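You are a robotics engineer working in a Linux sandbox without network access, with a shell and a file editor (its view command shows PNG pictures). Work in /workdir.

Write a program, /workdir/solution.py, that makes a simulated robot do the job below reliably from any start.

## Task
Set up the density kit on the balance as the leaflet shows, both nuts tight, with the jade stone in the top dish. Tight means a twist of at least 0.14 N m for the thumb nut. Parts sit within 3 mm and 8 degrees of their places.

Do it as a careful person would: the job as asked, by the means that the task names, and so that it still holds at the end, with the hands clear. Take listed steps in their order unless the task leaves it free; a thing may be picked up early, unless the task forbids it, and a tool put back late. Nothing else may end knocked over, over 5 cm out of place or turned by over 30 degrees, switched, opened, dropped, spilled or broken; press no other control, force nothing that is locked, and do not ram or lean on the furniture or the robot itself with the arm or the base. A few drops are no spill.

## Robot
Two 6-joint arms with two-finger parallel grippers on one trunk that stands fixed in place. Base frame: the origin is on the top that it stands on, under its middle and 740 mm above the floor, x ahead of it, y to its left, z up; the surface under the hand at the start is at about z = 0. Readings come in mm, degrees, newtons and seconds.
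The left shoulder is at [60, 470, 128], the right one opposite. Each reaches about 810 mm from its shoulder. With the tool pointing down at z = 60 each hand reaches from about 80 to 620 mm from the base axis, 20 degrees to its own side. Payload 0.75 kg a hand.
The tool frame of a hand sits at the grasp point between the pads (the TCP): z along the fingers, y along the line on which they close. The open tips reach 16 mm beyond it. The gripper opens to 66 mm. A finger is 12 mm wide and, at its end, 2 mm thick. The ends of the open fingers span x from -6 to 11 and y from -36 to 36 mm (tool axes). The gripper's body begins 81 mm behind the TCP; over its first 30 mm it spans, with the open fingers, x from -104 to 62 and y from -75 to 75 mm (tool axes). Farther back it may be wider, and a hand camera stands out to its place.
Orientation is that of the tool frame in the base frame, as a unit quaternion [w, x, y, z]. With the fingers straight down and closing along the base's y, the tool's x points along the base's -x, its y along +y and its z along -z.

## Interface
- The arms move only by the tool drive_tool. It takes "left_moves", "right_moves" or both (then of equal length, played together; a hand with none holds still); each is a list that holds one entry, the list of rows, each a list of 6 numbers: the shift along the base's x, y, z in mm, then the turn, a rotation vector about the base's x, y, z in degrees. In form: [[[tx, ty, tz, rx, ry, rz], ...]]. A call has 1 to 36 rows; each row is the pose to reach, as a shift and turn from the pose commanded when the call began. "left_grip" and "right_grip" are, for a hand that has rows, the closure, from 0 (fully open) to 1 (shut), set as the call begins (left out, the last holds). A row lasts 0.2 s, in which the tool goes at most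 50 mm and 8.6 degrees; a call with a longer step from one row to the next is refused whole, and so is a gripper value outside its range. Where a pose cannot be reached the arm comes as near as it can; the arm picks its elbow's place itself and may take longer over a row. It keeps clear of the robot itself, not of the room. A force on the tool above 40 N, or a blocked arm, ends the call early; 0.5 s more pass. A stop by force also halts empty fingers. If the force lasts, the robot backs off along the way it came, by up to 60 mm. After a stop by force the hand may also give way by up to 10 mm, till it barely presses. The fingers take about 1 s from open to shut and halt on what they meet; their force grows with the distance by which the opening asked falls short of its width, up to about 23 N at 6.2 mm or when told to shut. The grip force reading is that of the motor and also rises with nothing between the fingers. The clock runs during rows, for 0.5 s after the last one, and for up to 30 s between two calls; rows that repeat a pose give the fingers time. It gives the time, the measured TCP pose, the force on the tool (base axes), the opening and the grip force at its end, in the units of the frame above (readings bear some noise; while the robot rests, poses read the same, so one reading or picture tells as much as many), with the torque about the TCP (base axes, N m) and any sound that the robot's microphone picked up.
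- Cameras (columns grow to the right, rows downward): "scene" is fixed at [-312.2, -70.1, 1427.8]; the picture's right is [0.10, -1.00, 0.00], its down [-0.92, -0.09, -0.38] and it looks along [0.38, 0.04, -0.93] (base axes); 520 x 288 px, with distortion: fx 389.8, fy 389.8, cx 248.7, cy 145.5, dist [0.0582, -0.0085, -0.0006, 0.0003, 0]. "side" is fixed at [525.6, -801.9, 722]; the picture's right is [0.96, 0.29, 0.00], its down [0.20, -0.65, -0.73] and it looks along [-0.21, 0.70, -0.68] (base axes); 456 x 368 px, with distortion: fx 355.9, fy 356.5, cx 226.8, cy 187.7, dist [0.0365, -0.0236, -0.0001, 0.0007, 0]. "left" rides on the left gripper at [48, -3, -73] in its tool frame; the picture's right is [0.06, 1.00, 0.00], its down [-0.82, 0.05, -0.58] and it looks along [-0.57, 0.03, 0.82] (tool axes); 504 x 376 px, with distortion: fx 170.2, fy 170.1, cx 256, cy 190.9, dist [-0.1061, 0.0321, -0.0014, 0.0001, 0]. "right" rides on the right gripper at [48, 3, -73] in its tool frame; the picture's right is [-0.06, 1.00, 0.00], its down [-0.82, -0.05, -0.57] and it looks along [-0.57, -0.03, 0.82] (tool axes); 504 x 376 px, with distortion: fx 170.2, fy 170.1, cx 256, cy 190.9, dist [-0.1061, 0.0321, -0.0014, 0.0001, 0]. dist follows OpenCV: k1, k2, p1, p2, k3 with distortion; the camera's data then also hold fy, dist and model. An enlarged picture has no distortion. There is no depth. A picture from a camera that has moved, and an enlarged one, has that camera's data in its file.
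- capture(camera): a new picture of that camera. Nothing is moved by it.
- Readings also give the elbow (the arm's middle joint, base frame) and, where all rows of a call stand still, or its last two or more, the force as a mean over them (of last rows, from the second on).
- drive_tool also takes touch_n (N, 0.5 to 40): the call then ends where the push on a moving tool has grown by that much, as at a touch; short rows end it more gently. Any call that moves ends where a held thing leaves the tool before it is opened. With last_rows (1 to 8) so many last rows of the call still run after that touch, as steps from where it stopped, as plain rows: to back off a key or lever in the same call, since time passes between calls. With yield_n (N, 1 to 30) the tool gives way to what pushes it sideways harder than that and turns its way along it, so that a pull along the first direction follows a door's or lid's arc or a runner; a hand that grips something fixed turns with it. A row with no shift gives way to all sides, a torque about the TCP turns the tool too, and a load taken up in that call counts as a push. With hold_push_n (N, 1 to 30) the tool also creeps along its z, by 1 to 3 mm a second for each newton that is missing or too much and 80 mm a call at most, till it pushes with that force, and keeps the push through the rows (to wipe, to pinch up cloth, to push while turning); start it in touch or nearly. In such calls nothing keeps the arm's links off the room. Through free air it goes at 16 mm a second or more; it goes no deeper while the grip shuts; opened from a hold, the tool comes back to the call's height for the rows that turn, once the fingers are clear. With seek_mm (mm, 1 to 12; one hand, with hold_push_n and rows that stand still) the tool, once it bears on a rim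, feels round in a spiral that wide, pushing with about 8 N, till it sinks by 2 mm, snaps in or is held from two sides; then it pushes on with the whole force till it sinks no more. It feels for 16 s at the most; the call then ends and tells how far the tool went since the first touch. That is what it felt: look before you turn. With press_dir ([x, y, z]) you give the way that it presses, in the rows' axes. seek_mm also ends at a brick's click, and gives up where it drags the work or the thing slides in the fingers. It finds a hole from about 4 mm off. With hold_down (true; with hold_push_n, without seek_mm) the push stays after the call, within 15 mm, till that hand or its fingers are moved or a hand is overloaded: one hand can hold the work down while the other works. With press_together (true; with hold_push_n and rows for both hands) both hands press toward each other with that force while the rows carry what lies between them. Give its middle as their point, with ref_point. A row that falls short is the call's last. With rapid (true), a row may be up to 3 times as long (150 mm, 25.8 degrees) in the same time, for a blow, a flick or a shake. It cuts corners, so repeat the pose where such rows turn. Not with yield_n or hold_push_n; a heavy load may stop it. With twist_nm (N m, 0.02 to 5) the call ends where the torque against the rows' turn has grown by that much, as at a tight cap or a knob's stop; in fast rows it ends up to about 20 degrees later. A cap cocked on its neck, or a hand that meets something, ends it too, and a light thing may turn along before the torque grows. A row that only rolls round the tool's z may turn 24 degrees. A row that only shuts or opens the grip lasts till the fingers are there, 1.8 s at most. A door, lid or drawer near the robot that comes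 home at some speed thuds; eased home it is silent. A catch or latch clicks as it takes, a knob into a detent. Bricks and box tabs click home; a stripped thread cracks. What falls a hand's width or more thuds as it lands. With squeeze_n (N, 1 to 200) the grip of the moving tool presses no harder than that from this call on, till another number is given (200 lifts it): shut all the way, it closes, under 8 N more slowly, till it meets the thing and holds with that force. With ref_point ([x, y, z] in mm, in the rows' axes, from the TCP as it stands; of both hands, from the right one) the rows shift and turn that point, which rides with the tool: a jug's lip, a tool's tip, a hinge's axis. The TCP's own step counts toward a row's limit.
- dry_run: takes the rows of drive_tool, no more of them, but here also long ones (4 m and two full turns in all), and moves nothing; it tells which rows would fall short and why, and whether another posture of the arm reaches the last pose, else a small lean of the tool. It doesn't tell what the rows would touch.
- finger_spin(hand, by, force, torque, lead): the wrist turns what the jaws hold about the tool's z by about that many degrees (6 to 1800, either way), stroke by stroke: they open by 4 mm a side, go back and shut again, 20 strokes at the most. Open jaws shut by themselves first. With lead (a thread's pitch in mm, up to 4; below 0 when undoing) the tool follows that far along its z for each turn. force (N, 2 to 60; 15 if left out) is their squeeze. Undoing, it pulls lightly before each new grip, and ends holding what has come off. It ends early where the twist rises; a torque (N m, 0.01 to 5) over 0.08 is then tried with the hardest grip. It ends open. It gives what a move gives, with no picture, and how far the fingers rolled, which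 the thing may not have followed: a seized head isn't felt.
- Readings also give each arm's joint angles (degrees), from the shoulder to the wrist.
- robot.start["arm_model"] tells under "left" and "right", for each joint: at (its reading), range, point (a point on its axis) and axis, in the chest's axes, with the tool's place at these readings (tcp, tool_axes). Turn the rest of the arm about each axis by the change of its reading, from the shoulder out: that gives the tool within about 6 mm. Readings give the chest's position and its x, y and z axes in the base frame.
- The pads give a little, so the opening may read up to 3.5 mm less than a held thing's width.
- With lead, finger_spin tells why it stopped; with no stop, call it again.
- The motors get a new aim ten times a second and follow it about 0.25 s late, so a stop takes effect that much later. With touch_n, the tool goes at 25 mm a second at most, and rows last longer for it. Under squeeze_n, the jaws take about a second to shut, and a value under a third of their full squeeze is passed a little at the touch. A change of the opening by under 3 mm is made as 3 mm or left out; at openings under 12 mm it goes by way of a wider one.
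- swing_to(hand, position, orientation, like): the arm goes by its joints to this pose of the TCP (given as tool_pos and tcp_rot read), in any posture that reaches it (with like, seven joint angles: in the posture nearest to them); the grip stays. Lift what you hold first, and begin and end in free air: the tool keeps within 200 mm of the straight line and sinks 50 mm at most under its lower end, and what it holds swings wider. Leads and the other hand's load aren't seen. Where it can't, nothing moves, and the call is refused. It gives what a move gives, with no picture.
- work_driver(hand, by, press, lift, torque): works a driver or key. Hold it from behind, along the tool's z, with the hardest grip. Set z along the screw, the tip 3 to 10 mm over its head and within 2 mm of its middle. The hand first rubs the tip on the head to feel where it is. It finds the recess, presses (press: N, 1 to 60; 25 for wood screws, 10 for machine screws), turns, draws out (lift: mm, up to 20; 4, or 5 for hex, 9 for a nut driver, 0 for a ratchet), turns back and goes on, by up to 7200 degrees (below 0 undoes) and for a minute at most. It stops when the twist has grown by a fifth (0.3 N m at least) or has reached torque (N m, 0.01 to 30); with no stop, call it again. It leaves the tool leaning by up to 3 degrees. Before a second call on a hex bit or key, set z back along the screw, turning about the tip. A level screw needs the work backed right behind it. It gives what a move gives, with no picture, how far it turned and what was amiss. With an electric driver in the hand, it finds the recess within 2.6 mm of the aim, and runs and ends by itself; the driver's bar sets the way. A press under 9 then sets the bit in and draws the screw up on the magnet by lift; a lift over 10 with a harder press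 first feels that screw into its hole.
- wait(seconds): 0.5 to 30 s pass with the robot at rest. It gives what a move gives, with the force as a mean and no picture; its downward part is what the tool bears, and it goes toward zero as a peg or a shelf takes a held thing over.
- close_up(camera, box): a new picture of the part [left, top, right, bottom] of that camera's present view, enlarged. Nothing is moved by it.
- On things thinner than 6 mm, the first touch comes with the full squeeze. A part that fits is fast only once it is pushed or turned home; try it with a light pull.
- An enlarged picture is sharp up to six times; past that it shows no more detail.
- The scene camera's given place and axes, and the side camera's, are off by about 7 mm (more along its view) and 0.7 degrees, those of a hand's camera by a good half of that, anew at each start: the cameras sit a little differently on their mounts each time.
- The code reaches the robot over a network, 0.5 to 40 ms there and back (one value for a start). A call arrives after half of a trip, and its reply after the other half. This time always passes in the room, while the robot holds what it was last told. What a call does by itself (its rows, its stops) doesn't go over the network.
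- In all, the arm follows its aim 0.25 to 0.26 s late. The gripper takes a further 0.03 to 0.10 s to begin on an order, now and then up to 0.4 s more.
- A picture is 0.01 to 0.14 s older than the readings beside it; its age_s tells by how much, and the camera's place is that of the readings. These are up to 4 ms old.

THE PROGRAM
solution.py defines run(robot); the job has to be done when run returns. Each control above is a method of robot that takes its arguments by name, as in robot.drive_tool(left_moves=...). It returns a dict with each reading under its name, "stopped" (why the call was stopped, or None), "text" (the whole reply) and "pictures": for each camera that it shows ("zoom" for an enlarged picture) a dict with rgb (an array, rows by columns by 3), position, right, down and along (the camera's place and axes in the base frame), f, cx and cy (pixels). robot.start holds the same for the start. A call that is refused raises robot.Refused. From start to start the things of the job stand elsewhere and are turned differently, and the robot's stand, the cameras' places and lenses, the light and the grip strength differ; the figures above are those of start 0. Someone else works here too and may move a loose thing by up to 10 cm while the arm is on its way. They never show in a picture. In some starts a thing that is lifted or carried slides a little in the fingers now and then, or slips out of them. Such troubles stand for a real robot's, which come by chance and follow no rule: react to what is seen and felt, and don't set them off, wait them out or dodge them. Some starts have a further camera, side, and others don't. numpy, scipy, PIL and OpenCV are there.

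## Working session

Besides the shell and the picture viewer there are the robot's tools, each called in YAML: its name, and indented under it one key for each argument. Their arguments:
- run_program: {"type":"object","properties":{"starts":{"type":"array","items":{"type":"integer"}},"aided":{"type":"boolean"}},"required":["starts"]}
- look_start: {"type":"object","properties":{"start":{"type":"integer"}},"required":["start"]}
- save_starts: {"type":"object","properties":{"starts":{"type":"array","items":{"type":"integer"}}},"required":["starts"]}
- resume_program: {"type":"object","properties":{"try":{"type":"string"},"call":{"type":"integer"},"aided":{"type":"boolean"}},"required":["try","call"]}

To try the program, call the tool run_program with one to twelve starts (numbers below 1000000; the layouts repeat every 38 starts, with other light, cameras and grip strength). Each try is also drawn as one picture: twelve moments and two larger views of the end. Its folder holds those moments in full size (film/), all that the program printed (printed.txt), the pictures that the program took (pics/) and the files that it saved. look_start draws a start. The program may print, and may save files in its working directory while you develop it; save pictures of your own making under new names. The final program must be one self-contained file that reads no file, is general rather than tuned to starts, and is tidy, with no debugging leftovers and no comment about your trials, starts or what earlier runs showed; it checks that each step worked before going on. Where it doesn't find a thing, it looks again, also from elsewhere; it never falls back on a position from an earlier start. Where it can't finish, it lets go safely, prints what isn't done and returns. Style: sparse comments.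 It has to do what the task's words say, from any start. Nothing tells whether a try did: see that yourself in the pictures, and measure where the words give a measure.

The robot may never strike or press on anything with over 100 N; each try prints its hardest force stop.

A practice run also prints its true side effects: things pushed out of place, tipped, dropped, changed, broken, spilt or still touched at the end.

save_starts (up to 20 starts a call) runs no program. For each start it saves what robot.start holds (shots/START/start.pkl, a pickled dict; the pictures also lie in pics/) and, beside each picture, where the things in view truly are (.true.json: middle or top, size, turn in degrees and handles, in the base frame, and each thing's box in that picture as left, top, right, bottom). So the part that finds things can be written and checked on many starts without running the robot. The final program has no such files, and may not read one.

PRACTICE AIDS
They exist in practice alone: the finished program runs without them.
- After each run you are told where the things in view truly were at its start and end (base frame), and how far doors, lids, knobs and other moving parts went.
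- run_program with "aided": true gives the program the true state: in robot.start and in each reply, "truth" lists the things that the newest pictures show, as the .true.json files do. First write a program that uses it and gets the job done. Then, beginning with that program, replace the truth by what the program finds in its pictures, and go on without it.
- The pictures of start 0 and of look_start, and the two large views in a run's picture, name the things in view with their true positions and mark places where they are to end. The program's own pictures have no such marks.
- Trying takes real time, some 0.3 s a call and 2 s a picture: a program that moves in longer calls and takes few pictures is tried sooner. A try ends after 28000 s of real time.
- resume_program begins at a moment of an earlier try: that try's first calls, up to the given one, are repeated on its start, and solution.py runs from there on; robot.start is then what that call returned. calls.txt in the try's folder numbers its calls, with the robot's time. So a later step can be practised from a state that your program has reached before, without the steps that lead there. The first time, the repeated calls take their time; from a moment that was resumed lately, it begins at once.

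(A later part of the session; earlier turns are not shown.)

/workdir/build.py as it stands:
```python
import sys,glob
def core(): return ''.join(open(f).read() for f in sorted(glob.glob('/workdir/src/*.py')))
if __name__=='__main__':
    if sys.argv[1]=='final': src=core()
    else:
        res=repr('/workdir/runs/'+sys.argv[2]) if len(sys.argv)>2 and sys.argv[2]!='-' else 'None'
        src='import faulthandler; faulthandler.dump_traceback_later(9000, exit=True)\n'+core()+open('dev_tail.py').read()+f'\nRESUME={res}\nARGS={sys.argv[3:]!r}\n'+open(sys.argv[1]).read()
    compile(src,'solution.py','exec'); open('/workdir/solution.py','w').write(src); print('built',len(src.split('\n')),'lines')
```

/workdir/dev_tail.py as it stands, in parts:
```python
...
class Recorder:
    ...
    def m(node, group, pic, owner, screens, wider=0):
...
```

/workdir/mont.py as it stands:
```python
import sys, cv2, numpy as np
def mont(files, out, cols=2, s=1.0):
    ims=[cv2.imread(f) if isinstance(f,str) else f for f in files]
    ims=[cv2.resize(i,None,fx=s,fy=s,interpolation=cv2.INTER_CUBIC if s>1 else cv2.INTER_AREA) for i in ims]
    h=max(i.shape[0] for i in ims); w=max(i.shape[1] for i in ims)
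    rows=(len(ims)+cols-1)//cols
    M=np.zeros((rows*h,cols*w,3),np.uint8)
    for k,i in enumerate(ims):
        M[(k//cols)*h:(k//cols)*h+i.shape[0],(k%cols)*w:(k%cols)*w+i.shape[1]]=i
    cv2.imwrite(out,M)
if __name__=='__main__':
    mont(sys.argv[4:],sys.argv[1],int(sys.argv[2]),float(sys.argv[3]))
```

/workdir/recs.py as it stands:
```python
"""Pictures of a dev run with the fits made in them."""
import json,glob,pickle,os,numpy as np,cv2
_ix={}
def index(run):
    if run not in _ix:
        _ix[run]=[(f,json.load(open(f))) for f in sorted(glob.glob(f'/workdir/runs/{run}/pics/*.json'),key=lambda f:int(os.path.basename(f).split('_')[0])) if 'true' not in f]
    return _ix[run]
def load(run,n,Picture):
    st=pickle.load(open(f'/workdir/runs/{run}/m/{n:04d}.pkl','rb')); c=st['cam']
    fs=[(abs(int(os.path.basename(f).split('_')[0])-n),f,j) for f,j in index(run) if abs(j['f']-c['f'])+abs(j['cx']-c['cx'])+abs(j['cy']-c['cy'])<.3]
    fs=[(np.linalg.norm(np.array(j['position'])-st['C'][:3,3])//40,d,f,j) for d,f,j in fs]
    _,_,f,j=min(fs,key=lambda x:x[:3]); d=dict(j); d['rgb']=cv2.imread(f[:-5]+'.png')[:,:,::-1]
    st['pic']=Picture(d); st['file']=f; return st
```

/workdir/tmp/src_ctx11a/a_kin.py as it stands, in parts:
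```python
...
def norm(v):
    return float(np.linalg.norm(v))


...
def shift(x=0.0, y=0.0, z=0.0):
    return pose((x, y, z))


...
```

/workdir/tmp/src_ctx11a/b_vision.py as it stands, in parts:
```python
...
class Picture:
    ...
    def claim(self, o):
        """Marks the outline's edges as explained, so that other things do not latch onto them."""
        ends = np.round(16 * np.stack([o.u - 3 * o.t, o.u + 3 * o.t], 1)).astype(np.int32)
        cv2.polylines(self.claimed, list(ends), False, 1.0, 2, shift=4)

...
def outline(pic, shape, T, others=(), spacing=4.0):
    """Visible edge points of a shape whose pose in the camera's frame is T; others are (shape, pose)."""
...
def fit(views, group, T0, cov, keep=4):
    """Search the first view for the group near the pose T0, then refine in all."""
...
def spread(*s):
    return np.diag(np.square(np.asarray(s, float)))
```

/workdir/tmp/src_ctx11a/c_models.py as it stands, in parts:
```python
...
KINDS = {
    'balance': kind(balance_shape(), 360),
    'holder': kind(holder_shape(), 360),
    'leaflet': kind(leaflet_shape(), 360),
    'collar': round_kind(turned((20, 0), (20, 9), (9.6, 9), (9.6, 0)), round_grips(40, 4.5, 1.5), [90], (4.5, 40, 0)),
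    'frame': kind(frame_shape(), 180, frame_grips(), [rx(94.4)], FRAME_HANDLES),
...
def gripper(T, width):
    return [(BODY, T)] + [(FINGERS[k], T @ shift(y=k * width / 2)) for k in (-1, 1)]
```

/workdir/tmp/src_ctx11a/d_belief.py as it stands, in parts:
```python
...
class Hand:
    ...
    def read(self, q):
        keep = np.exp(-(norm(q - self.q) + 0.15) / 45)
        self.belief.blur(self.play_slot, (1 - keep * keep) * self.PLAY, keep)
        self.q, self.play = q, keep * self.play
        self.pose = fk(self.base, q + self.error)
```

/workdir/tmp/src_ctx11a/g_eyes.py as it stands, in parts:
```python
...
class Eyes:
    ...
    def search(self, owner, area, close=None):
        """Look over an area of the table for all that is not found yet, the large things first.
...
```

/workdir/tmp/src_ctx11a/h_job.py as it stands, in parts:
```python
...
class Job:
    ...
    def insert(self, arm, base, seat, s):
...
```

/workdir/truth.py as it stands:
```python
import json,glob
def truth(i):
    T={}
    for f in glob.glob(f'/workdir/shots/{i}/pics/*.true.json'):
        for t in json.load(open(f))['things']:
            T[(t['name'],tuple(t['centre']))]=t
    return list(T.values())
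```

```bash
cd /workdir && cat src/b_vision.py
```

```text
# ---------------------------------------------------------------- solid models
class Shape:
    """Edges to match in pictures, and convex solids that hide things and take up room."""

    def __init__(self, clear=False):
        self.rows, self.cones, self.solids, self.blocks, self.corners, self.count_edges = [], [], [], [], [], 0
        self.clear, self._edges, self._skin = clear, None, None

    def count(self, length):
        return max(3, int(round(length / 0.8)))

    def _add(self, P, D, A, B, ds, w):
        n = len(P)
        cols = [np.broadcast_to(np.asarray(c, float), (n, 3)) for c in (P, D, A, B)]
        self.rows.append(np.hstack(cols + [np.full((n, 3), (ds, w, self.count_edges))]))
        self.count_edges += 1

    def line(self, a, b, n1, n2=None, w=1.0):
        a, b = np.asarray(a, float), np.asarray(b, float)
        n = self.count(norm(b - a))
        P = a + np.outer((np.arange(n) + 0.5) / n, b - a)
        self._add(P, unit(b - a), n1, n1 if n2 is None else n2, norm(b - a) / n, w)

    def loop(self, corners, normal=UP, w=1.0):
        for a, b in zip(corners, np.roll(corners, -1, axis=0)):
            self.line(a, b, normal, w=w)

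    def circle(self, T, r, z, n1=(0, 1), n2=None, w=1.0, arc=(0, 360)):
        """A circle round T's z; the faces' normals are given as (outward, upward)."""
        span = np.radians(arc[1] - arc[0])
        n = max(self.count(span * r), int(span * 6))
        a = np.radians(arc[0]) + span * (np.arange(n) + 0.5) / n
        R = T[:3, :3]
        out = np.c_[np.cos(a), np.sin(a)] @ R[:, :2].T
        A, B = (m[0] * out + m[1] * R[:, 2] for m in (n1, n1 if n2 is None else n2))
        self._add(T[:3, 3] + r * out + z * R[:, 2], np.cross(R[:, 2], out), A, B, span * r / n, w)

    def lathe(self, profile, T=np.eye(4), w=1.0, skip=(), smooth=()):
        """A turned body; the profile of (radius, height) runs up the outside and in over the top.

        Its smooth corners show only as part of the silhouette."""
        p = np.asarray(profile, float)
        d = unit(np.diff(p, axis=0))
        N = np.c_[d[:, 1], -d[:, 0]]
        bore, floor = p[p[:, 1] == p[:, 1].max()][-1, 0], p[-1, 1]
        for i, (r, z) in enumerate(p):
            if r > 0 and i not in skip:
                self.circle(T, r, z, N[max(i - 1, 0)], N[min(i, len(N) - 1)], -w if i in smooth else w)
        for (r0, z0), (r1, z1) in zip(p[:-1], p[1:]):
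            if z1 - z0 > 0.05:
                if z1 - z0 > 1.6:
                    self.cones.append((T, r0, z0, r1, z1, w, self.count(z1 - z0)))
                for low, high, hole in ((z0, min(z1, floor), 0), (max(z0, floor), z1, bore)):
                    if high > low:
                        self.rod(min(r0, r1), low, high, T, hole)

    def rod(self, r, z0, z1, T=np.eye(4), bore=0.0):
        self.solids.append(('rod', inv(T), r, z0, z1, bore))
        a = np.linspace(0, 2 * np.pi, 4 + min(int(1.3 * r), 28), endpoint=False)
        sides = [apply(T, [(x, y, z0), (x, y, z1)]) for x, y in r * np.c_[np.cos(a), np.sin(a)]]
        self.blocks.append(np.vstack(sides))
        for k, ends in enumerate(sides):
            self._trace(*ends, 12 if k % 3 == 0 else 1e4)

    def _trace(self, a, b, gap):
        self.corners.append(np.linspace(a, b, 2 + int(norm(b - a) / gap)))

    def hull(self, points, w=1.0, solid=True, keep=None):
        """A convex body. keep(a, b) picks the edges that show."""
        P = np.asarray(points, float)
        H = ConvexHull(P)
        if solid:
            self.solids.append(('hull', np.unique(H.equations.round(6), axis=0)))
            self.blocks.append(P)
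        found = []
        for i, near in enumerate(H.neighbors):
            for j in near[near > i]:
                if H.equations[i, :3] @ H.equations[j, :3] < 0.999:
                    found.append((*sorted(set(H.simplices[i]) & set(H.simplices[j])), i, j))
        for a, b, i, j in sorted(found):
            if solid:
                self._trace(P[a], P[b], max(5.0, norm(P[a] - P[b]) / 30))
            if w and (keep is None or keep(P[a], P[b])):
                self.line(P[a], P[b], H.equations[i, :3], H.equations[j, :3], w)

    def box(self, xs, ys, zs, **more):
        self.hull([(x, y, z) for x in xs for y in ys for z in zs], **more)

    def edges(self, eye):
        """Rows of point, tangent, two face normals, spacing, weight and edge number, as seen from eye."""
        if self._edges is None:
            self._edges = np.vstack(self.rows) if self.rows else np.zeros((0, 15))
        out = [self._edges]
        for k, (T, r0, z0, r1, z1, w, n) in enumerate(self.cones):
            e = apply(inv(T), eye)
            reach = r0 + (r1 - r0) * (e[2] - z0) / (z1 - z0)
            half = np.arccos(np.clip(reach / max(np.hypot(e[0], e[1]), 1e-6), -1, 1))
            for s in (0, 1):
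                a = np.arctan2(e[1], e[0]) + (2 * s - 1) * half
                A, B = apply(T, [[r * np.cos(a), r * np.sin(a), z] for r, z in ((r0, z0), (r1, z1))])
                P = A + np.outer((np.arange(n) + 0.5) / n, B - A)
                v = unit(eye - P)
                tail = (norm(B - A) / n, w * (0.2 < half < 2.9), self.count_edges + 2 * k + s)
                out.append(np.hstack([P, np.tile(unit(B - A), (n, 1)), v, -v, np.tile(tail, (n, 1))]))
        return np.vstack(out)

    def hides(self, P, eye, inset=0.12):
        """Whether the sight lines from the points to the eye pass through a solid."""
        hit = np.zeros(len(P), bool)
        V = eye - P
        low, high = self.skin()[1:]
        to = (low + high) / 2 - P
        t = np.clip((to * V).sum(1) / (V * V).sum(1), 0, 1)
        if self.clear or not (np.linalg.norm(to - t[:, None] * V, axis=1) < norm(high - low) / 2).any():
            return hit
        with np.errstate(divide='ignore', invalid='ignore'):
            for s in self.solids:
                if s[0] == 'hull':
                    rate = V @ s[1][:, :3].T
                    t = -(P @ s[1][:, :3].T + s[1][:, 3] + inset) / np.where(rate == 0, 1e-12, rate)
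                    lo = np.where(rate < 0, t, 0).max(1)
                    hi = np.where(rate >= 0, t, 1).min(1)
                else:
                    p, v = apply(s[1], P), V @ s[1][:3, :3].T + 1e-9
                    a, b = (v[:, :2] ** 2).sum(1), (p[:, :2] * v[:, :2]).sum(1)
                    root = np.sqrt(b * b - a * ((p[:, :2] ** 2).sum(1) - (s[2] - inset) ** 2))
                    t0, t1 = (s[3] + inset - p[:, 2]) / v[:, 2], (s[4] - inset - p[:, 2]) / v[:, 2]
                    lo = np.maximum((-b - root) / a, np.minimum(t0, t1))
                    hi = np.minimum((-b + root) / a, np.maximum(t0, t1))
                    if s[5]:
                        wide = [np.hypot(*(p + t[:, None] * v)[:, :2].T) for t in (np.maximum(lo, 0), np.minimum(hi, 1))]
                        hi = np.where(np.maximum(*wide) < s[5] + abs(inset), lo, hi)
                hit |= np.maximum(lo, 0) < np.minimum(hi, 1)
        return hit

    def skin(self):
        """Points along the solids' edges, and the corners of the box round them."""
        if self._skin is None:
            P = np.unique(np.vstack(self.corners).round(2), axis=0)
            self._skin = P, P.min(0), P.max(0)
        return self._skin

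    def distance(self, P, limit):
        """About how near the points come to the solids, up to the limit."""
        low, high = self.skin()[1:]
        P = P[((P > low - limit) & (P < high + limit)).all(1)]
        if not len(P):
            return limit
        d = np.full(len(P), float(limit))
        for s in self.solids:
            if s[0] == 'hull':
                d = np.minimum(d, (P @ s[1][:, :3].T + s[1][:, 3]).max(1))
            else:
                p = apply(s[1], P)
                r = np.hypot(p[:, 0], p[:, 1])
                side = np.maximum(r - s[2], s[5] - r) if s[5] else r - s[2]
                end = np.maximum(s[3] - p[:, 2], p[:, 2] - s[4])
                d = np.minimum(d, np.where((side > 0) & (end > 0), np.hypot(side, end), np.maximum(side, end)))
        return float(d.min())


def gap(a, A, b, B, limit):
    """The room between the shapes a and b at the poses A and B, up to the limit."""
    (Pa, a0, a1), (Pb, b0, b1) = a.skin(), b.skin()
    if norm(apply(A, (a0 + a1) / 2) - apply(B, (b0 + b1) / 2)) > (norm(a1 - a0) + norm(b1 - b0)) / 2 + limit:
        return limit
    T = inv(B) @ A
    return min(b.distance(apply(T, Pa), limit), a.distance(apply(inv(T), Pb), limit))


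# ---------------------------------------------------------------- pictures
class Picture:
    def __init__(self, data):
        self.rgb = np.ascontiguousarray(data['rgb'])
        self.h, self.w = self.rgb.shape[:2]
        self.f = np.array([data['f'], data.get('fy', data['f'])])
        self.c = np.array([data['cx'], data['cy']])
        self.dist = np.array(data.get('dist', np.zeros(5)), float)
        U, _, Vt = np.linalg.svd(np.c_[data['right'], data['down'], data['along']])
        self.given = pose(data['position'], U @ Vt)
        # The square root evens out the grain between light and dark parts.
        self.img = cv2.GaussianBlur(np.sqrt(self.rgb.astype(np.float32) + 12) * 22, (0, 0), 0.6)
        self.grain = max(0.25, float(np.median(np.abs(np.diff(self.img[::3], axis=1)))))
        self.claimed, self._slopes = np.zeros((self.h, self.w), np.float32), {}

    def claim(self, o):
        """Marks the outline's edges as explained, so that other things do not latch onto them."""
        ends = np.round(16 * np.stack([o.u - 3 * o.t, o.u + 3 * o.t], 1)).astype(np.int32)
        cv2.polylines(self.claimed, list(ends), False, 1.0, 2, shift=4)

    def cover(self, parts):
        """The pixels that the shapes, at their poses in the camera's frame, fill."""
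        mask = np.zeros((self.h, self.w), np.uint8)
        for shape, T in parts:
            for P in (apply(T, block) for block in shape.blocks):
                if P[:, 2].min() > 5:
                    cv2.fillConvexPoly(mask, cv2.convexHull(np.round(self.project(P)).astype(np.int32)), 1)
        return mask

    def project(self, P):
        """Pixels of points given in the camera's frame."""
        z = np.maximum(P[..., 2], 1e-3)
        x, y = np.clip(P[..., 0] / z, -9, 9), np.clip(P[..., 1] / z, -9, 9)
        if self.dist.any():
            k1, k2, p1, p2, k3 = self.dist
            r2 = np.minimum(x * x + y * y, 5.0 if k2 >= 0 else 1.5)
            g = 1 + r2 * (k1 + r2 * (k2 + r2 * k3))
            x, y = x * g + 2 * p1 * x * y + p2 * (r2 + 2 * x * x), y * g + p1 * (r2 + 2 * y * y) + 2 * p2 * x * y
        return np.stack([x, y], -1) * self.f + self.c

    def inside(self, u, margin=3):
        return ((u > margin) & (u < np.array([self.w, self.h]) - 1 - margin)).all(-1)

    def pick(self, img, u):
        flat = np.asarray(u, np.float32).reshape(u.shape[0], -1, 2)
        return cv2.remap(img, flat, None, cv2.INTER_LINEAR, borderMode=cv2.BORDER_REPLICATE)

    def tensor(self):
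        """The picture's gradient at each pixel, as the two parts of its doubled direction, weighed by its strength."""
        sums = np.zeros((3, self.h, self.w), np.float32)
        for k in range(3):
            g = cv2.GaussianBlur(self.img[..., k], (0, 0), 0.9)
            gx, gy = (cv2.Sobel(g, cv2.CV_32F, i, 1 - i, ksize=3, scale=1 / 8) for i in (1, 0))
            for total, a, b in zip(sums, (gx, gx, gy), (gx, gy, gy)):
                total += cv2.GaussianBlur(a * b / 3, (0, 0), 0.8)
        xx, xy, yy = sums
        total = xx + yy + (0.7 * self.grain) ** 2
        weight = np.sqrt(50 + 50 * total / (total + 9)) / total
        return (xx - yy) * weight, 2 * xy * weight

    def slopes(self, blur):
        """How surely (in hundredths) an edge runs through each pixel, for normals in 12 directions."""
        if blur not in self._slopes:
            self._slopes = dict(list(self._slopes.items())[-1:])
            (c, s), maps = self.tensor(), np.empty((12, self.h, self.w), np.int8)
            for k, a in enumerate(np.radians(np.arange(12) * 30)):
                m = np.maximum(cv2.addWeighted(c, np.cos(a), s, np.sin(a), 0), 0) ** 2
                if blur:
                    m = cv2.GaussianBlur(cv2.dilate(m, np.ones((2 * blur + 1,) * 2, np.uint8)), (0, 0), 0.6 * blur)
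                maps[k] = cv2.addWeighted(m, 1, cv2.blur(m, (25 + 8 * blur,) * 2), -0.5, 0, dtype=cv2.CV_8S)
            self._slopes[blur] = maps
        return self._slopes[blur]


def stitch(tiles):
    """One picture from enlarged parts of the same view."""
    f, (h, w) = tiles[0]['f'], tiles[0]['rgb'].shape[:2]
    spans = np.vstack([(np.array([(0, 0), (w, h)]) - (t['cx'], t['cy'])) * f / t['f'] for t in tiles])
    low, size = spans.min(0), tuple(int(n) for n in np.ptp(spans, axis=0))
    ramp = np.outer(*[np.minimum(np.arange(n) + 1, n - np.arange(n)) for n in (h, w)]).astype(np.float32)[..., None]
    total = np.zeros((*size[::-1], 4), np.float32)
    for t in tiles:
        k = f / t['f']
        M = np.c_[k * np.eye(2), -low - k * np.array([t['cx'], t['cy']])]
        total += cv2.warpAffine(np.dstack([t['rgb'] * ramp, ramp]), M, size)
    rgb = np.dstack([(total[..., k] / (total[..., 3] + 1e-6)).astype(np.uint8) for k in range(3)])
    return dict(tiles[0], rgb=rgb, cx=-low[0], cy=-low[1])


def outline(pic, shape, T, others=(), spacing=4.0):
    """Visible edge points of a shape whose pose in the camera's frame is T; others are (shape, pose)."""
    eye = inv(T)[:3, 3]
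    E = shape.edges(eye)
    v = unit(eye - E[:, :3])
    f1, f2 = (v * E[:, 6:9]).sum(1), (v * E[:, 9:12]).sum(1)
    P = apply(T, E[:, :3])
    u = pic.project(P)
    t = (pic.project(apply(T, E[:, :3] + 0.05 * E[:, 3:6])) - u) / 0.05
    speed = np.linalg.norm(t, axis=1)
    weight = np.where(np.minimum(f1, f2) < 0, np.abs(E[:, 13]), 0.7 * E[:, 13])
    ok = (np.maximum(f1, f2) > 0.03) & (P[:, 2] > 15) & pic.inside(u) & (weight > 0)
    run = np.cumsum(speed * E[:, 12] * ok) / spacing
    i = np.flatnonzero(ok & (np.diff(np.floor(run), prepend=-1) > 0))
    i = i[~shape.hides(E[i, :3], eye)]
    for other, S in others:
        if len(i):
            i = i[~other.hides(apply(inv(S), P[i]), inv(S)[:3, 3], -0.6)]
    t = unit(t[i])
    return SimpleNamespace(index=i, X=E[i, :3], u=u[i], t=t, n=np.c_[-t[:, 1], t[:, 0]], w=weight[i],
                           edge=E[i, 14].astype(int), scale=pic.f[0] / P[i, 2])


def edges_near(pic, o, reach, most=5):
    """For each outline point: offsets and strengths of the picture's edges along its normal."""
    d = np.arange(-reach - 1.5, reach + 1.51, 0.5)
    along = np.array([-2.0, -1.0, 0.0, 1.0, 2.0])
    u = (o.u[:, None, None] + d[:, None, None] * o.n[:, None, None] + along[:, None] * o.t[:, None, None])
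    strip = pic.pick(pic.img, u).reshape(len(o.u), len(d), len(along), 3).mean(2)
    g = np.sqrt(((strip[:, 3:] + strip[:, 2:-1] - strip[:, 1:-2] - strip[:, :-3]) ** 2).mean(2)) / 2
    left, mid, right = g[:, :-2], g[:, 1:-1], g[:, 2:]
    peak = np.where((mid > left) & (mid >= right), mid, 0)
    at = d[2:-3] + 0.25 + 0.25 * (right - left) / np.maximum(2 * mid - left - right, 1e-6)
    top = np.argsort(-peak, axis=1)[:, :most]
    at, peak = np.take_along_axis(at, top, 1), np.take_along_axis(peak, top, 1)
    sure = peak ** 3 / (peak ** 3 + (1.3 * pic.grain) ** 3)
    sure = sure * (0.45 + 0.55 * peak / (peak + 6))
    at = np.where(peak > 0, at, 0)
    u = o.u[:, None] + at[..., None] * o.n[:, None]
    return at, sure * pic.inside(u, 1) * (1 - 0.7 * pic.pick(pic.claimed, u))


def twist(x):
    return pose(x[:3], turn(x[3:])[:3, :3])


def untwist(T):
    return np.r_[T[:3, 3], rotvec(T)]


def pixel_rates(pic, T, o):
    """Shift of the outline along its normals for a small twist of the shape in its own frame."""
    P = apply(T, o.X)
    G = np.stack([((pic.project(P + 0.01 * T[:3, k]) - o.u) * o.n).sum(1) for k in range(3)], 1) / 0.01
    return np.hstack([G, np.radians(np.cross(o.X, G))])


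def solve_edges(J, at, sure, w, info, mean, spreads):
    """Annealed robust fit of the parameters x, so that J x meets the edges; info and mean are the prior."""
    x = np.zeros(J.shape[1])
    for s in spreads:
        p = sure * np.exp(-0.5 * ((at - (J @ x)[:, None]) / s) ** 2)
        total = p.sum(1)
        target = (p * at).sum(1) / np.maximum(total, 1e-9)
        weight = w * total / (total + 0.25) / (s * s + 0.3)
        H = J.T @ (J * weight[:, None])
        x = np.linalg.solve(H + info, J.T @ (weight * target) + info @ mean)
    return x, H, total, target


def group_outline(pic, group, T, others, spacing=4.0):
    """The outline of several (shape, pose) that move as one, in the group's frame."""
    placed = [(s, T @ L) for s, L in group]
    parts = []
    for k, (s, L) in enumerate(group):
        o = outline(pic, s, T @ L, placed[:k] + placed[k + 1:] + list(others), spacing)
        o.X, o.edge, o.part = apply(L, o.X), o.edge + 1000 * k, np.full(len(o.w), k)
        parts.append(vars(o))
    return SimpleNamespace(**{key: np.concatenate([p[key] for p in parts]) for key in parts[0]})


def candidates(pic, o, T, cov, keep=5, limit=12000):
    """Twists within the prior at which the outline lies best on edges."""
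    if len(o.w) > 220:
        i = np.linspace(0, len(o.w) - 1, 220).astype(int)
        o = SimpleNamespace(**{k: v[i] for k, v in vars(o).items()})
    J, L = pixel_rates(pic, T, o), np.linalg.cholesky(cov + 1e-9 * np.eye(6))
    value, V = np.linalg.eigh(L.T @ J.T @ J @ L / len(J))
    px = np.sqrt(np.maximum(value, 1e-12))
    for blur in (0, 1, 2, 3, 5, 8):
        step = 1.0 + 0.9 * blur
        half = np.round(2.8 * px / step).astype(int)
        if np.prod(2.0 * half + 1) < 2.5 * limit:
            break
    if not half.any():
        return [np.zeros(6)], blur
    half = np.minimum(half, 30)
    Z = np.stack(np.meshgrid(*[np.arange(-h, h + 1) * step / s for h, s in zip(half, px)]), -1).reshape(-1, 6)
    Z = Z[(Z ** 2).sum(1) < 11]
    x = Z @ (L @ V).T
    maps = pic.slopes(blur)
    way = np.round(np.degrees(np.arctan2(o.n[:, 1], o.n[:, 0])) / 15).astype(int) % 12
    score = np.empty(len(x))
    for a in range(0, len(x), 500):
        R = T[:3, :3] @ Rotation.from_rotvec(x[a:a + 500, 3:], degrees=True).as_matrix()
        P = o.X @ R.transpose(0, 2, 1) + apply(T, x[a:a + 500, :3])[:, None]
        u = np.round(pic.project(P.astype(np.float32))).astype(int)
        got = maps[way, np.clip(u[..., 1], 0, pic.h - 1), np.clip(u[..., 0], 0, pic.w - 1)]
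        score[a:a + 500] = np.where(pic.inside(u, 1), got, 5) @ o.w / o.w.sum() / 100
    score -= 0.003 * (Z ** 2).sum(1)
    out = []
    for _ in range(keep):
        b = int(score.argmax())
        if out and score[b] < 0.55 * top:
            break
        top = score[b] if not out else top
        out.append(x[b])
        score[np.linalg.norm((Z - Z[b]) * px, axis=1) < 2.2 * step] = -9
    return out, blur


def refine(views, group, T0, info, x0, spread):
    """Fit the group's pose to the edges in views, each a (picture, camera's pose, hiding shapes)."""
    T = T0 @ twist(x0)
    for spreads in ([spread, spread, 0.7 * spread], [0.6 * spread + 0.3, 1.1, 0.9], [0.9, 0.7, 0.6, 0.6]):
        rows = []
        for pic, C, others in views:
            o = group_outline(pic, group, inv(C) @ T, [(s, inv(C) @ S) for s, S in others])
            if len(o.w) > 2:
                crowd = np.bincount(o.edge)[o.edge]
                rows.append((pixel_rates(pic, inv(C) @ T, o), *edges_near(pic, o, np.ceil(2.2 * spreads[0] + 1)),
                             o.w, 1 / (1 + crowd / 12)))
        if sum(len(r[0]) for r in rows) < 6:
            return None
        J, at, sure, w, share = (np.concatenate(c) for c in zip(*rows))
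        x, H, total, target = solve_edges(J, at, sure, w * share, info, untwist(inv(T) @ T0), spreads)
        T = T @ twist(x)
    met = (sure * np.exp(-0.5 * ((at - (J @ x)[:, None]) / 0.75) ** 2)).max(1)
    off = untwist(inv(T0) @ T)
    return SimpleNamespace(T=T, H=H, score=float(met @ (w * share) / (w @ share)), count=len(w),
                           odd=float(off @ info @ off))


def fit(views, group, T0, cov, keep=4):
    """Search the first view for the group near the pose T0, then refine in all."""
    pic, C, others = views[0]
    o = group_outline(pic, group, inv(C) @ T0, [(s, inv(C) @ S) for s, S in others])
    if len(o.w) < 8:
        return None
    starts, blur = candidates(pic, o, inv(C) @ T0, cov, keep)
    info = np.linalg.inv(cov + 1e-6 * np.eye(6))
    fits = [f for f in (refine(views, group, T0, info, x, 1.5 + 0.9 * blur) for x in starts) if f]
    return max(fits, key=lambda f: f.score - 0.004 * f.odd, default=None)


def scan(pic, C, shape, rest, yaws, area, free, keep):
    """Poses, within an area of the table, at which the shape's outline lies best on edges among the free pixels."""
    P = apply(rest, shape.skin()[0])
    radius, B = np.hypot(P[:, 0], P[:, 1]).max(), inv(C)
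    scale = pic.f[0] / norm(np.r_[np.mean(area, 0), 0] - C[:3, 3])
    blur = int(np.clip(radius * scale / 20, 1, 5))
    step = (1.2 + 1.5 * blur) / scale
    maps = np.pad(pic.slopes(blur), ((0, 0), (1, 1), (0, 0)))
    maps[:, 1:-1] *= free > 0
    yaws = np.arange(*yaws, np.degrees(1.4 * step / radius)) if yaws[1] > yaws[0] else [0]
    cell = min(0.3 * C[2, 3], 100 * step)
    cuts = [np.array_split(np.arange(a, b, step), int(np.ceil((b - a) / cell))) for a, b in zip(*area)]
    found = []
    for xs, ys in ((xs, ys) for xs in cuts[0] for ys in cuts[1]):
        spots = np.stack(np.meshgrid(xs, ys, [0]), -1).reshape(-1, 3)
        spots = spots[pic.inside(pic.project(apply(B, spots)), -radius * scale / 2)]
        if not len(spots):
            continue
        middle = spots[np.linalg.norm(spots - spots.mean(0), axis=1).argmin()]
        D = (B[:3, :3] @ (spots - middle).T).astype(np.float32)
        for yaw in yaws:
            T = B @ pose(middle) @ rz(yaw) @ rest
            o = outline(pic, shape, T, spacing=max(4, radius * scale / 7))
            if len(o.w) < 10:
                continue
            x, y, z = apply(T, o.X).T.astype(np.float32)[:, :, None] + D[:, None]
            way = np.round(np.degrees(np.arctan2(o.n[:, 1:], o.n[:, :1])) / 15) % 12
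            z = float(pic.f[0]) / np.maximum(z, 1)
            rows = np.clip(y * z + float(pic.c[1] + 1), 0, pic.h + 1) + (way * (pic.h + 2)).astype(np.float32)
            got = cv2.remap(maps.reshape(-1, pic.w), x * z + float(pic.c[0]), rows, cv2.INTER_NEAREST)
            score = (o.w / (o.w.sum() + 5) / 100).astype(np.float32) @ got
            for _ in range(keep if len(yaws) == 1 else 2):
                b = score.argmax()
                found.append((score[b], spots[b], yaw))
                score[np.hypot(spots[:, 0] - spots[b, 0], spots[:, 1] - spots[b, 1]) < 4 * step] = -9
    out = []
    for score, p, yaw in sorted(found, key=lambda f: -f[0]):
        if len(out) < keep and all(norm(p - q) + radius * np.radians(abs(wrap(yaw - a))) > 4 * step for q, a in out):
            out.append((p, yaw))
    return [pose(p) @ rz(yaw) @ rest for p, yaw in out], step, np.degrees(step / radius)


def adjoint(T):
    """Turns a twist in the frame T into the same motion in the outer frame."""
    R, (x, y, z) = T[:3, :3], np.radians(T[:3, 3])
    return np.block([[R, np.array([[0, -z, y], [z, 0, -x], [-y, x, 0]]) @ R], [np.zeros((3, 3)), R]])


def spread(*s):
    return np.diag(np.square(np.asarray(s, float)))
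```

```bash
cd /workdir && cat v.py | head -20; python3 - <<'EOF'
import cv2,numpy as np
ims=[cv2.imread(f'/workdir/runs/033_start{s}/v/{n:04d}.jpg') for s,n in ((43,278),(43,273),(50,560),(50,573))]
cv2.imwrite('/workdir/tmp/a.png',np.vstack([np.hstack(ims[:2]),np.hstack(ims[2:])]))
EOF
```

```text
import sys,glob
from mont import mont
run=sys.argv[1]; fs=sorted(glob.glob(f'runs/{run}/v/*.jpg')); sel=[]
for a in sys.argv[2].split(','):
    lo,hi=(a.split('-')*2)[:2]; sel+=[f for f in fs if int(lo)<=int(f[-8:-4])<=int(hi)]
mont(sel,'tmp/a.png',int(sys.argv[3]) if len(sys.argv)>3 else 4,float(sys.argv[4]) if len(sys.argv)>4 else .62)
```

View /workdir/tmp/a.png

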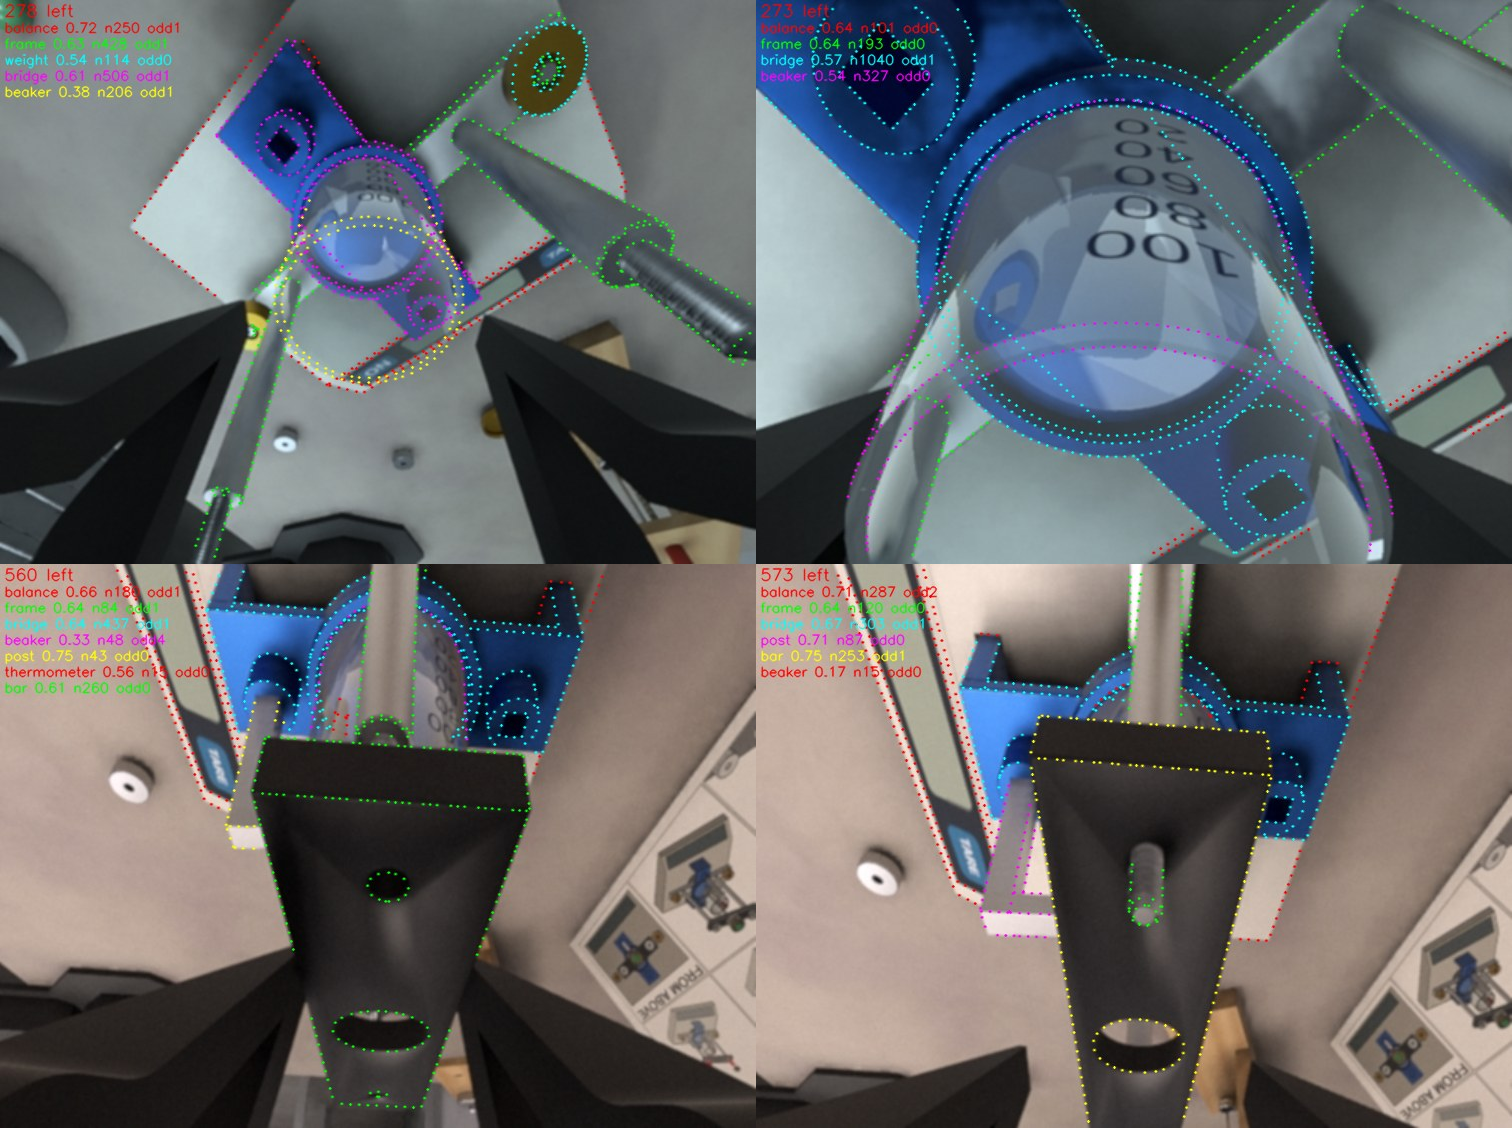

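```bash
cd /workdir && cat off.py; cat > tmp/beak.py <<'EOF'
import sys; sys.path.insert(0,'/workdir')
from off import *
import recs,glob,re,random
K=KINDS['beaker'].shape
def test(run,n):
    st=recs.load(run,n,Picture); pic=st['pic']; th=st['things']
    B=[T for nm,T in th if nm=='bridge'][0]; X=B@shift(z=39)
    oth=[(KINDS[nm].shape,T) for nm,T in th if nm!='beaker']
    for r in st['recs']:
        if r['name']!='beaker' and r['score']>.4 and not r['held']: pic.claim(outline(pic,KINDS[r['name']].shape,r['T'],[o for o in oth if norm((o[1]-r['T'])[:3,3])>3]))
    for side,T,w in st['hands']: oth+=gripper(T,w)[side==st['side']:]
    f=fit([(pic,np.eye(4),oth)],[(K,np.eye(4))],X,spread(1,1,1,.8,.8,.3))
    return None if not f else (round(f.score,2),f.count)
for d in sorted(glob.glob('/workdir/runs/03[23]_*')):
    run=os.path.basename(d); L=open(d+'/log.txt').read()
    steps=[(int(m[1]),int(m[2])) for m in re.finditer(r" *(\d+) +\d+ === STEP \((\d+)",L)]
    first=lambda k:min([n for n,j in steps if j==k],default=None)
    out=[]
    for k in (5,6,7,8,9):
        n=first(k)
        try: out.append(n and test(run,n))
        except Exception as e: out.append('-')
    print(run,*out,flush=True)
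EOF
timeout 550 python3 tmp/beak.py
```

```text
import os; os.environ.setdefault('OMP_NUM_THREADS','1'); os.environ.setdefault('OPENBLAS_NUM_THREADS','1')
import build as _b
exec(compile(_b.core()+open('/workdir/dev_tail.py').read(),'core','exec'))
from mont import mont
from truth import truth
032_start13 (0.3, 176) (0.49, 217) (0.62, 142) (0.46, 202) None
032_start14 (0.26, 165) (0.41, 199) (0.45, 101) (0.54, 196) (0.48, 17)
032_start15 (0.29, 180) (0.48, 187) (0.46, 175) (0.55, 185) None
032_start17 (0.25, 205) (0.48, 218) (0.71, 75) (0.51, 213) (0.44, 12)
032_start19 (0.25, 198) (0.53, 218) (0.6, 81) (0.64, 196) None
032_start3 (0.25, 167) (0.5, 226) (0.56, 74) (0.51, 191) (0.37, 13)
032_start4 (0.13, 208) (0.41, 202) (0.58, 79) (0.49, 190) None
032_start8 (0.27, 72) (0.53, 221) (0.61, 85) (0.54, 277) (0.54, 7)
032_start9 (0.3, 202) (0.58, 210) (0.62, 72) (0.58, 196) (0.46, 9)
033_start38 (0.41, 161) (0.43, 157) (0.59, 110) (0.56, 198) None
033_start39 (0.26, 193) (0.46, 196) (0.66, 74) (0.53, 200) (0.21, 11)
033_start40 (0.31, 137) (0.48, 217) (0.58, 82) (0.56, 190) None
033_start43 (0.16, 211) None None None None
033_start44 (0.3, 191) (0.43, 201) (0.65, 72) (0.61, 277) (0.47, 18)
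033_start45 (0.26, 141) (0.42, 197) (0.52, 83) (0.52, 186) None
033_start48 (0.15, 184) (0.47, 210) (0.49, 81) (0.52, 285) None
033_start49 (0.14, 195) (0.48, 197) (0.61, 79) (0.59, 293) None
033_start50 (0.23, 189) (0.54, 213) (0.43, 78) (0.58, 203) None
033_start52 (0.33, 165) (0.5, 191) (0.52, 99) (0.53, 202) None
033_start54 (0.21, 201) (0.5, 207) (0.48, 129) (0.56, 279) None
033_start56 (0.34, 124) (0.5, 195) (0.61, 75) (0.63, 187) None
```

```bash
cd /workdir && python3 - <<'EOF'
import re,glob,numpy as np,collections
S=collections.defaultdict(list)
for d in sorted(glob.glob('/workdir/runs/03[23]_*')):
    L=open(d+'/log.txt').read().split('\n'); step=-1; order='collar frame weight weight bridge beaker post thermometer bar nut nut hanger dish jade'.split()
    for l in L:
        m=re.search(r"=== STEP \((\d+)",l)
        if m: step=int(m[1])
        if "=== STEP inspect" in l: step=14
        m=re.search(r"  fit (\w+) (\S+) n(\d+) odd (\S+)",l)
        if m and m[1] in order and step>order.index(m[1])+(m[1] in('weight','nut')): S[m[1]].append((float(m[2]),int(m[3]),float(m[4])))
for k,v in S.items():
    v=np.array(v); print(k.ljust(12),end='')
    for lo,hi in((14,30),(30,70),(70,150),(150,9999)):
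        s=v[(v[:,1]>=lo)&(v[:,1]<hi),0]
        print('| n%-4d'%len(s),(np.percentile(s,[0,3,20,50]).round(2) if len(s) else ' '*21),end=' ')
    print()
EOF
grep -c "check_again" runs/033*/log.txt | tr '\n' ' '; grep -h "look_at> None" runs/03[23]*/log.txt | wc -l
```

```text
collar      | n126  [0.46 0.51 0.63 0.73] | n91   [0.48 0.57 0.65 0.69] | n0                          | n0                          
frame       | n147  [0.34 0.36 0.51 0.62] | n424  [0.3  0.44 0.61 0.69] | n486  [0.45 0.53 0.58 0.65] | n944  [0.48 0.54 0.6  0.65] 
weight      | n187  [0.29 0.4  0.55 0.67] | n563  [0.28 0.45 0.52 0.59] | n665  [0.41 0.5  0.57 0.63] | n1    [0.64 0.64 0.64 0.64] 
bridge      | n40   [0.31 0.35 0.46 0.76] | n76   [0.35 0.39 0.53 0.68] | n216  [0.37 0.45 0.55 0.64] | n1028 [0.4  0.5  0.56 0.62] 
beaker      | n142  [0.17 0.34 0.43 0.52] | n403  [0.22 0.34 0.45 0.54] | n385  [0.31 0.41 0.48 0.55] | n192  [0.38 0.45 0.52 0.57] 
post        | n149  [0.4  0.49 0.61 0.68] | n260  [0.45 0.51 0.59 0.66] | n290  [0.49 0.53 0.6  0.65] | n117  [0.33 0.42 0.55 0.58] 
bar         | n1    [0.73 0.73 0.73 0.73] | n15   [0.53 0.54 0.66 0.92] | n150  [0.59 0.64 0.77 0.84] | n925  [0.52 0.67 0.75 0.79] 
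thermometer | n127  [0.41 0.48 0.55 0.67] | n318  [0.4  0.51 0.58 0.66] | n81   [0.48 0.51 0.6  0.64] | n0                          
nut         | n64   [0.49 0.52 0.63 0.74] | n222  [0.48 0.51 0.58 0.64] | n219  [0.44 0.47 0.54 0.59] | n115  [0.45 0.47 0.54 0.58] 
hanger      | n3    [0.74 0.75 0.78 0.84] | n16   [0.51 0.51 0.56 0.65] | n132  [0.5  0.52 0.6  0.66] | n119  [0.48 0.51 0.6  0.65] 
dish        | n0                          | n2    [0.57 0.57 0.58 0.6 ] | n21   [0.51 0.54 0.61 0.65] | n109  [0.46 0.51 0.59 0.63] 
jade        | n15   [0.42 0.45 0.5  0.59] | n0                          | n0                          | n0                          
runs/033_start38/log.txt:0 runs/033_start39/log.txt:0 runs/033_start40/log.txt:0 runs/033_start43/log.txt:0 runs/033_start44/log.txt:0 runs/033_start45/log.txt:0 runs/033_start48/log.txt:0 runs/033_start49/log.txt:0 runs/033_start50/log.txt:2 runs/033_start52/log.txt:0 runs/033_start54/log.txt:0 runs/033_start56/log.txt:0 14
```

```bash
cd /workdir && grep "look_at> None" runs/03[23]*/log.txt | cut -c1-90; echo; grep -v "   fit\|see_seat\|see_kit\|CHECKP\|settle> True" runs/033_start48/log.txt | awk '/STEP \(6/{p=1} /STEP \(7/{p=0} p' | cut -c1-170; echo;  grep -v "see_kit\|CHECKP\|settle> True" runs/033_start56/log.txt | grep -B8 -A28 STOPPED | cut -c1-170
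```

```text
runs/033_start43/log.txt: 280   835 look_at> None [285. -39. 110.] d165
runs/033_start43/log.txt: 330   921 look_at> None [417. 618.  26.] d165
runs/033_start43/log.txt: 432  1087 look_at> None [212. 615.  26.] d165
runs/033_start43/log.txt: 531  1263 look_at> None [369. 618.  26.] d165
runs/033_start43/log.txt: 635  1455 look_at> None [ 44. 612.  26.] d165
runs/033_start43/log.txt: 742  1638 look_at> None [ -70. -378.   25.] d165
runs/033_start43/log.txt: 890  1888 look_at> None [ -67. -379.   27.] d165
runs/033_start50/log.txt: 575  1822 look_at> None [352. -31. 109.] d165
runs/033_start50/log.txt: 689  2034 look_at> None [352. -31. 109.] d165
runs/033_start50/log.txt: 810  2255 look_at> None [352. -31. 109.] d165
runs/033_start50/log.txt: 924  2464 look_at> None [352. -31. 109.] d165
runs/033_start50/log.txt:1045  2678 look_at> None [352. -31. 109.] d165
runs/033_start50/log.txt:1160  2889 look_at> None [352. -31. 109.] d165
runs/033_start50/log.txt:1219  3002 look_at> None [313. 608.  26.] d166

 353   990 === STEP (6, 'post') clock 448.5
 354  1004 lose post
 354  1004 TROUBLE Trouble('no grip brings the post to its place') fetch<mount<advance
 354  1004 === STEP (6, 'post') clock 457.7
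 356  1010 look_at> right [ 480 -270    5] d340
 362  1018   FOUND post right 0.77 [ 350. -353.    5.] yaw 52 lean 69
 362  1018 searched right missing []
 363  1033 pick right post tilt 20 q [  9.  16. 114.  16.  65.  39.]
 366  1040     CATCH UP post 0.31 -> 0.43 n111 [-1.91  1.14 -6.14  0.31 -2.08  3.37]
 371  1048 close_on [ 0.25 -0.03 -0.6  -0.04 -0.09  0.23]
 372  1049 close_on> width 7.1
 374  1054     CATCH UP post 0.50 -> 0.66 n112 [ -0.21  -2.48   1.29 -13.25   0.51   0.43]
 374  1054 hand_over [400.    57.12 109.41]
 377  1070     CATCH UP post 0.71 -> 0.79 n113 [-0.13  2.53  2.44 -2.73  0.02  0.71]
 384  1101 TROUBLE Trouble('the left hand does not see the post') hand_over<fetch<mount<advance
 384  1101 === STEP (6, 'post') clock 509.1
 385  1101 stow post
 385  1102 put_down [ 431.17 -420.12    3.74]
 394  1143 lose post
 394  1143 TROUBLE Trouble('the post had to be put down') in_hand<mount<advance
 396  1146 === STEP (6, 'post') clock 532.0
 399  1156 look_at> right [ 390 -420    5] d340
 405  1162   FOUND post right 0.71 [ 391. -406.    4.] yaw 1 lean 89
 405  1162 searched right missing []
 405  1162 examine post
 407  1172 look_at> right [ 391. -406.    4.] d169
 407  1172 lose post
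 408  1174   FOUND post right 0.71 [ 391. -408.    3.] yaw 0 lean 89
 408  1174 searched right missing []
 409  1194 pick right post tilt 0 q [  9.   8. 124.  -0.  48.   8.]
 419  1217 close_on [ 0.78  0.47 -1.81 -0.08  0.11 -0.32]
 420  1218 close_on> width 6.8
 422  1224 hand_over [344.29  71.49 105.93]
 428  1254     CATCH UP post 0.53 -> 0.60 n138 [ 2.67  1.99 -5.96 -1.2  -1.97  0.76]
 434  1267 close_on [-0.2  -0.24 -0.05 -0.01  0.05  0.15]
 435  1269 close_on> width 6.8
 439  1285 insert left post q [-75.  24.  73.  -7.  65.  22.]
 449  1332 sink> 13.6
 456  1378 sink> 0.4
 461  1396 confirm> post [-0.1  0.   0.2 -0.3  0.  -0.2]

 770  3738 pick right dish tilt 20 q [ 76. -10. 148.   0.  62.   1.]
 773  3745     fit dish 0.68 n306 odd 0.2 [ 0.58 -0.4   0.13 -0.05 -0.1   0.03]
 775  3749     fit dish 0.58 n495 odd 0.3 [ 0.05  0.31  0.16  0.03  0.02 -0.02]
 777  3752     fit dish 0.59 n495 odd 0.2 [-0.17 -0.11  0.18  0.    0.06  0.01]
 778  3755 close_on [-0.42  0.6   0.52 -0.1  -0.02 -0.04]
 779  3757 close_on> width 32.6
 781  3764     fit dish 0.61 n437 odd 0.2 [-0.21  0.12  0.21  0.07  0.49 -0.02]
 781  3764 insert right dish q [51. 17. 70. 19. 99. 71.]
 782  3777 STOPPED stopped in row 19 (right hand): the held thing left the tool; the commanded pose is now the measured one
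 782  3777 SOUND ['heard: thud']
 782  3777 TROUBLE Trouble('the right arm was stopped: stopped in row 19 (right hand): the held thing left the tool; the commanded pose is now the measured one') go<inser
 782  3777 lose dish
 782  3777 === STEP (12, 'dish') clock 1275.0
 784  3782 look_at> right [ 150 -210    5] d340
 788  3787   FOUND dish right 0.76 [  78. -162.    8.] yaw -50 lean 180
 788  3787 searched right missing []
 788  3787 examine dish
 790  3796 look_at> right [  78. -162.    8.] d147
 790  3796 lose dish
 791  3800   FOUND dish right 0.70 [  78. -162.    8.] yaw 47 lean 180
 791  3800 searched right missing []
 833  3827 pick right dish tilt 0 q [ 86.   6. 127.   0.  47.  56.]
 836  3837     fit dish 0.62 n233 odd 0.3 [ 0.2   0.11  0.1   0.26 -0.43 -0.  ]
 838  3841     fit dish 0.58 n384 odd 1.8 [ 0.3  -0.12 -0.4  -0.79 -0.32  0.  ]
 840  3844     fit dish 0.62 n392 odd 0.7 [-0.01  0.09 -0.5  -0.25 -0.05  0.  ]
 841  3847 close_on [-0.59 -0.14  0.5   0.19 -0.11  0.05]
 842  3849 close_on> width 32.8
 844  3854     fit dish 0.60 n348 odd 1.6 [-1.05  0.04 -0.01  0.    1.21  0.  ]
 844  3854 hand_over [393.53  70.69 265.23]
 847  3870     fit dish 0.63 n350 odd 0.1 [ 0.07 -0.04  0.02  0.03 -0.08  0.  ]
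 849  3881     fit dish 0.55 n264 odd 1.3 [0.76 0.95 1.2  0.39 0.21 0.07]
 851  3887     fit dish 0.55 n346 odd 4.1 [-1.23 -0.15  0.36  0.6   0.18 -0.15]
 853  3890     fit dish 0.56 n343 odd 2.9 [-0.69 -0.15  0.54  0.23  0.11 -0.05]
 855  3894     fit dish 0.61 n326 odd 1.5 [-0.4  -0.2  -0.01  0.13  0.23 -0.05]
 855  3894 close_on [ 1.33  0.4   0.33  0.15 -0.11  0.3 ]
 856  3896 close_on> width 32.8
 860  3914     fit dish 0.57 n403 odd 0.8 [-0.69  0.07  0.25  0.09  0.28 -0.05]
```

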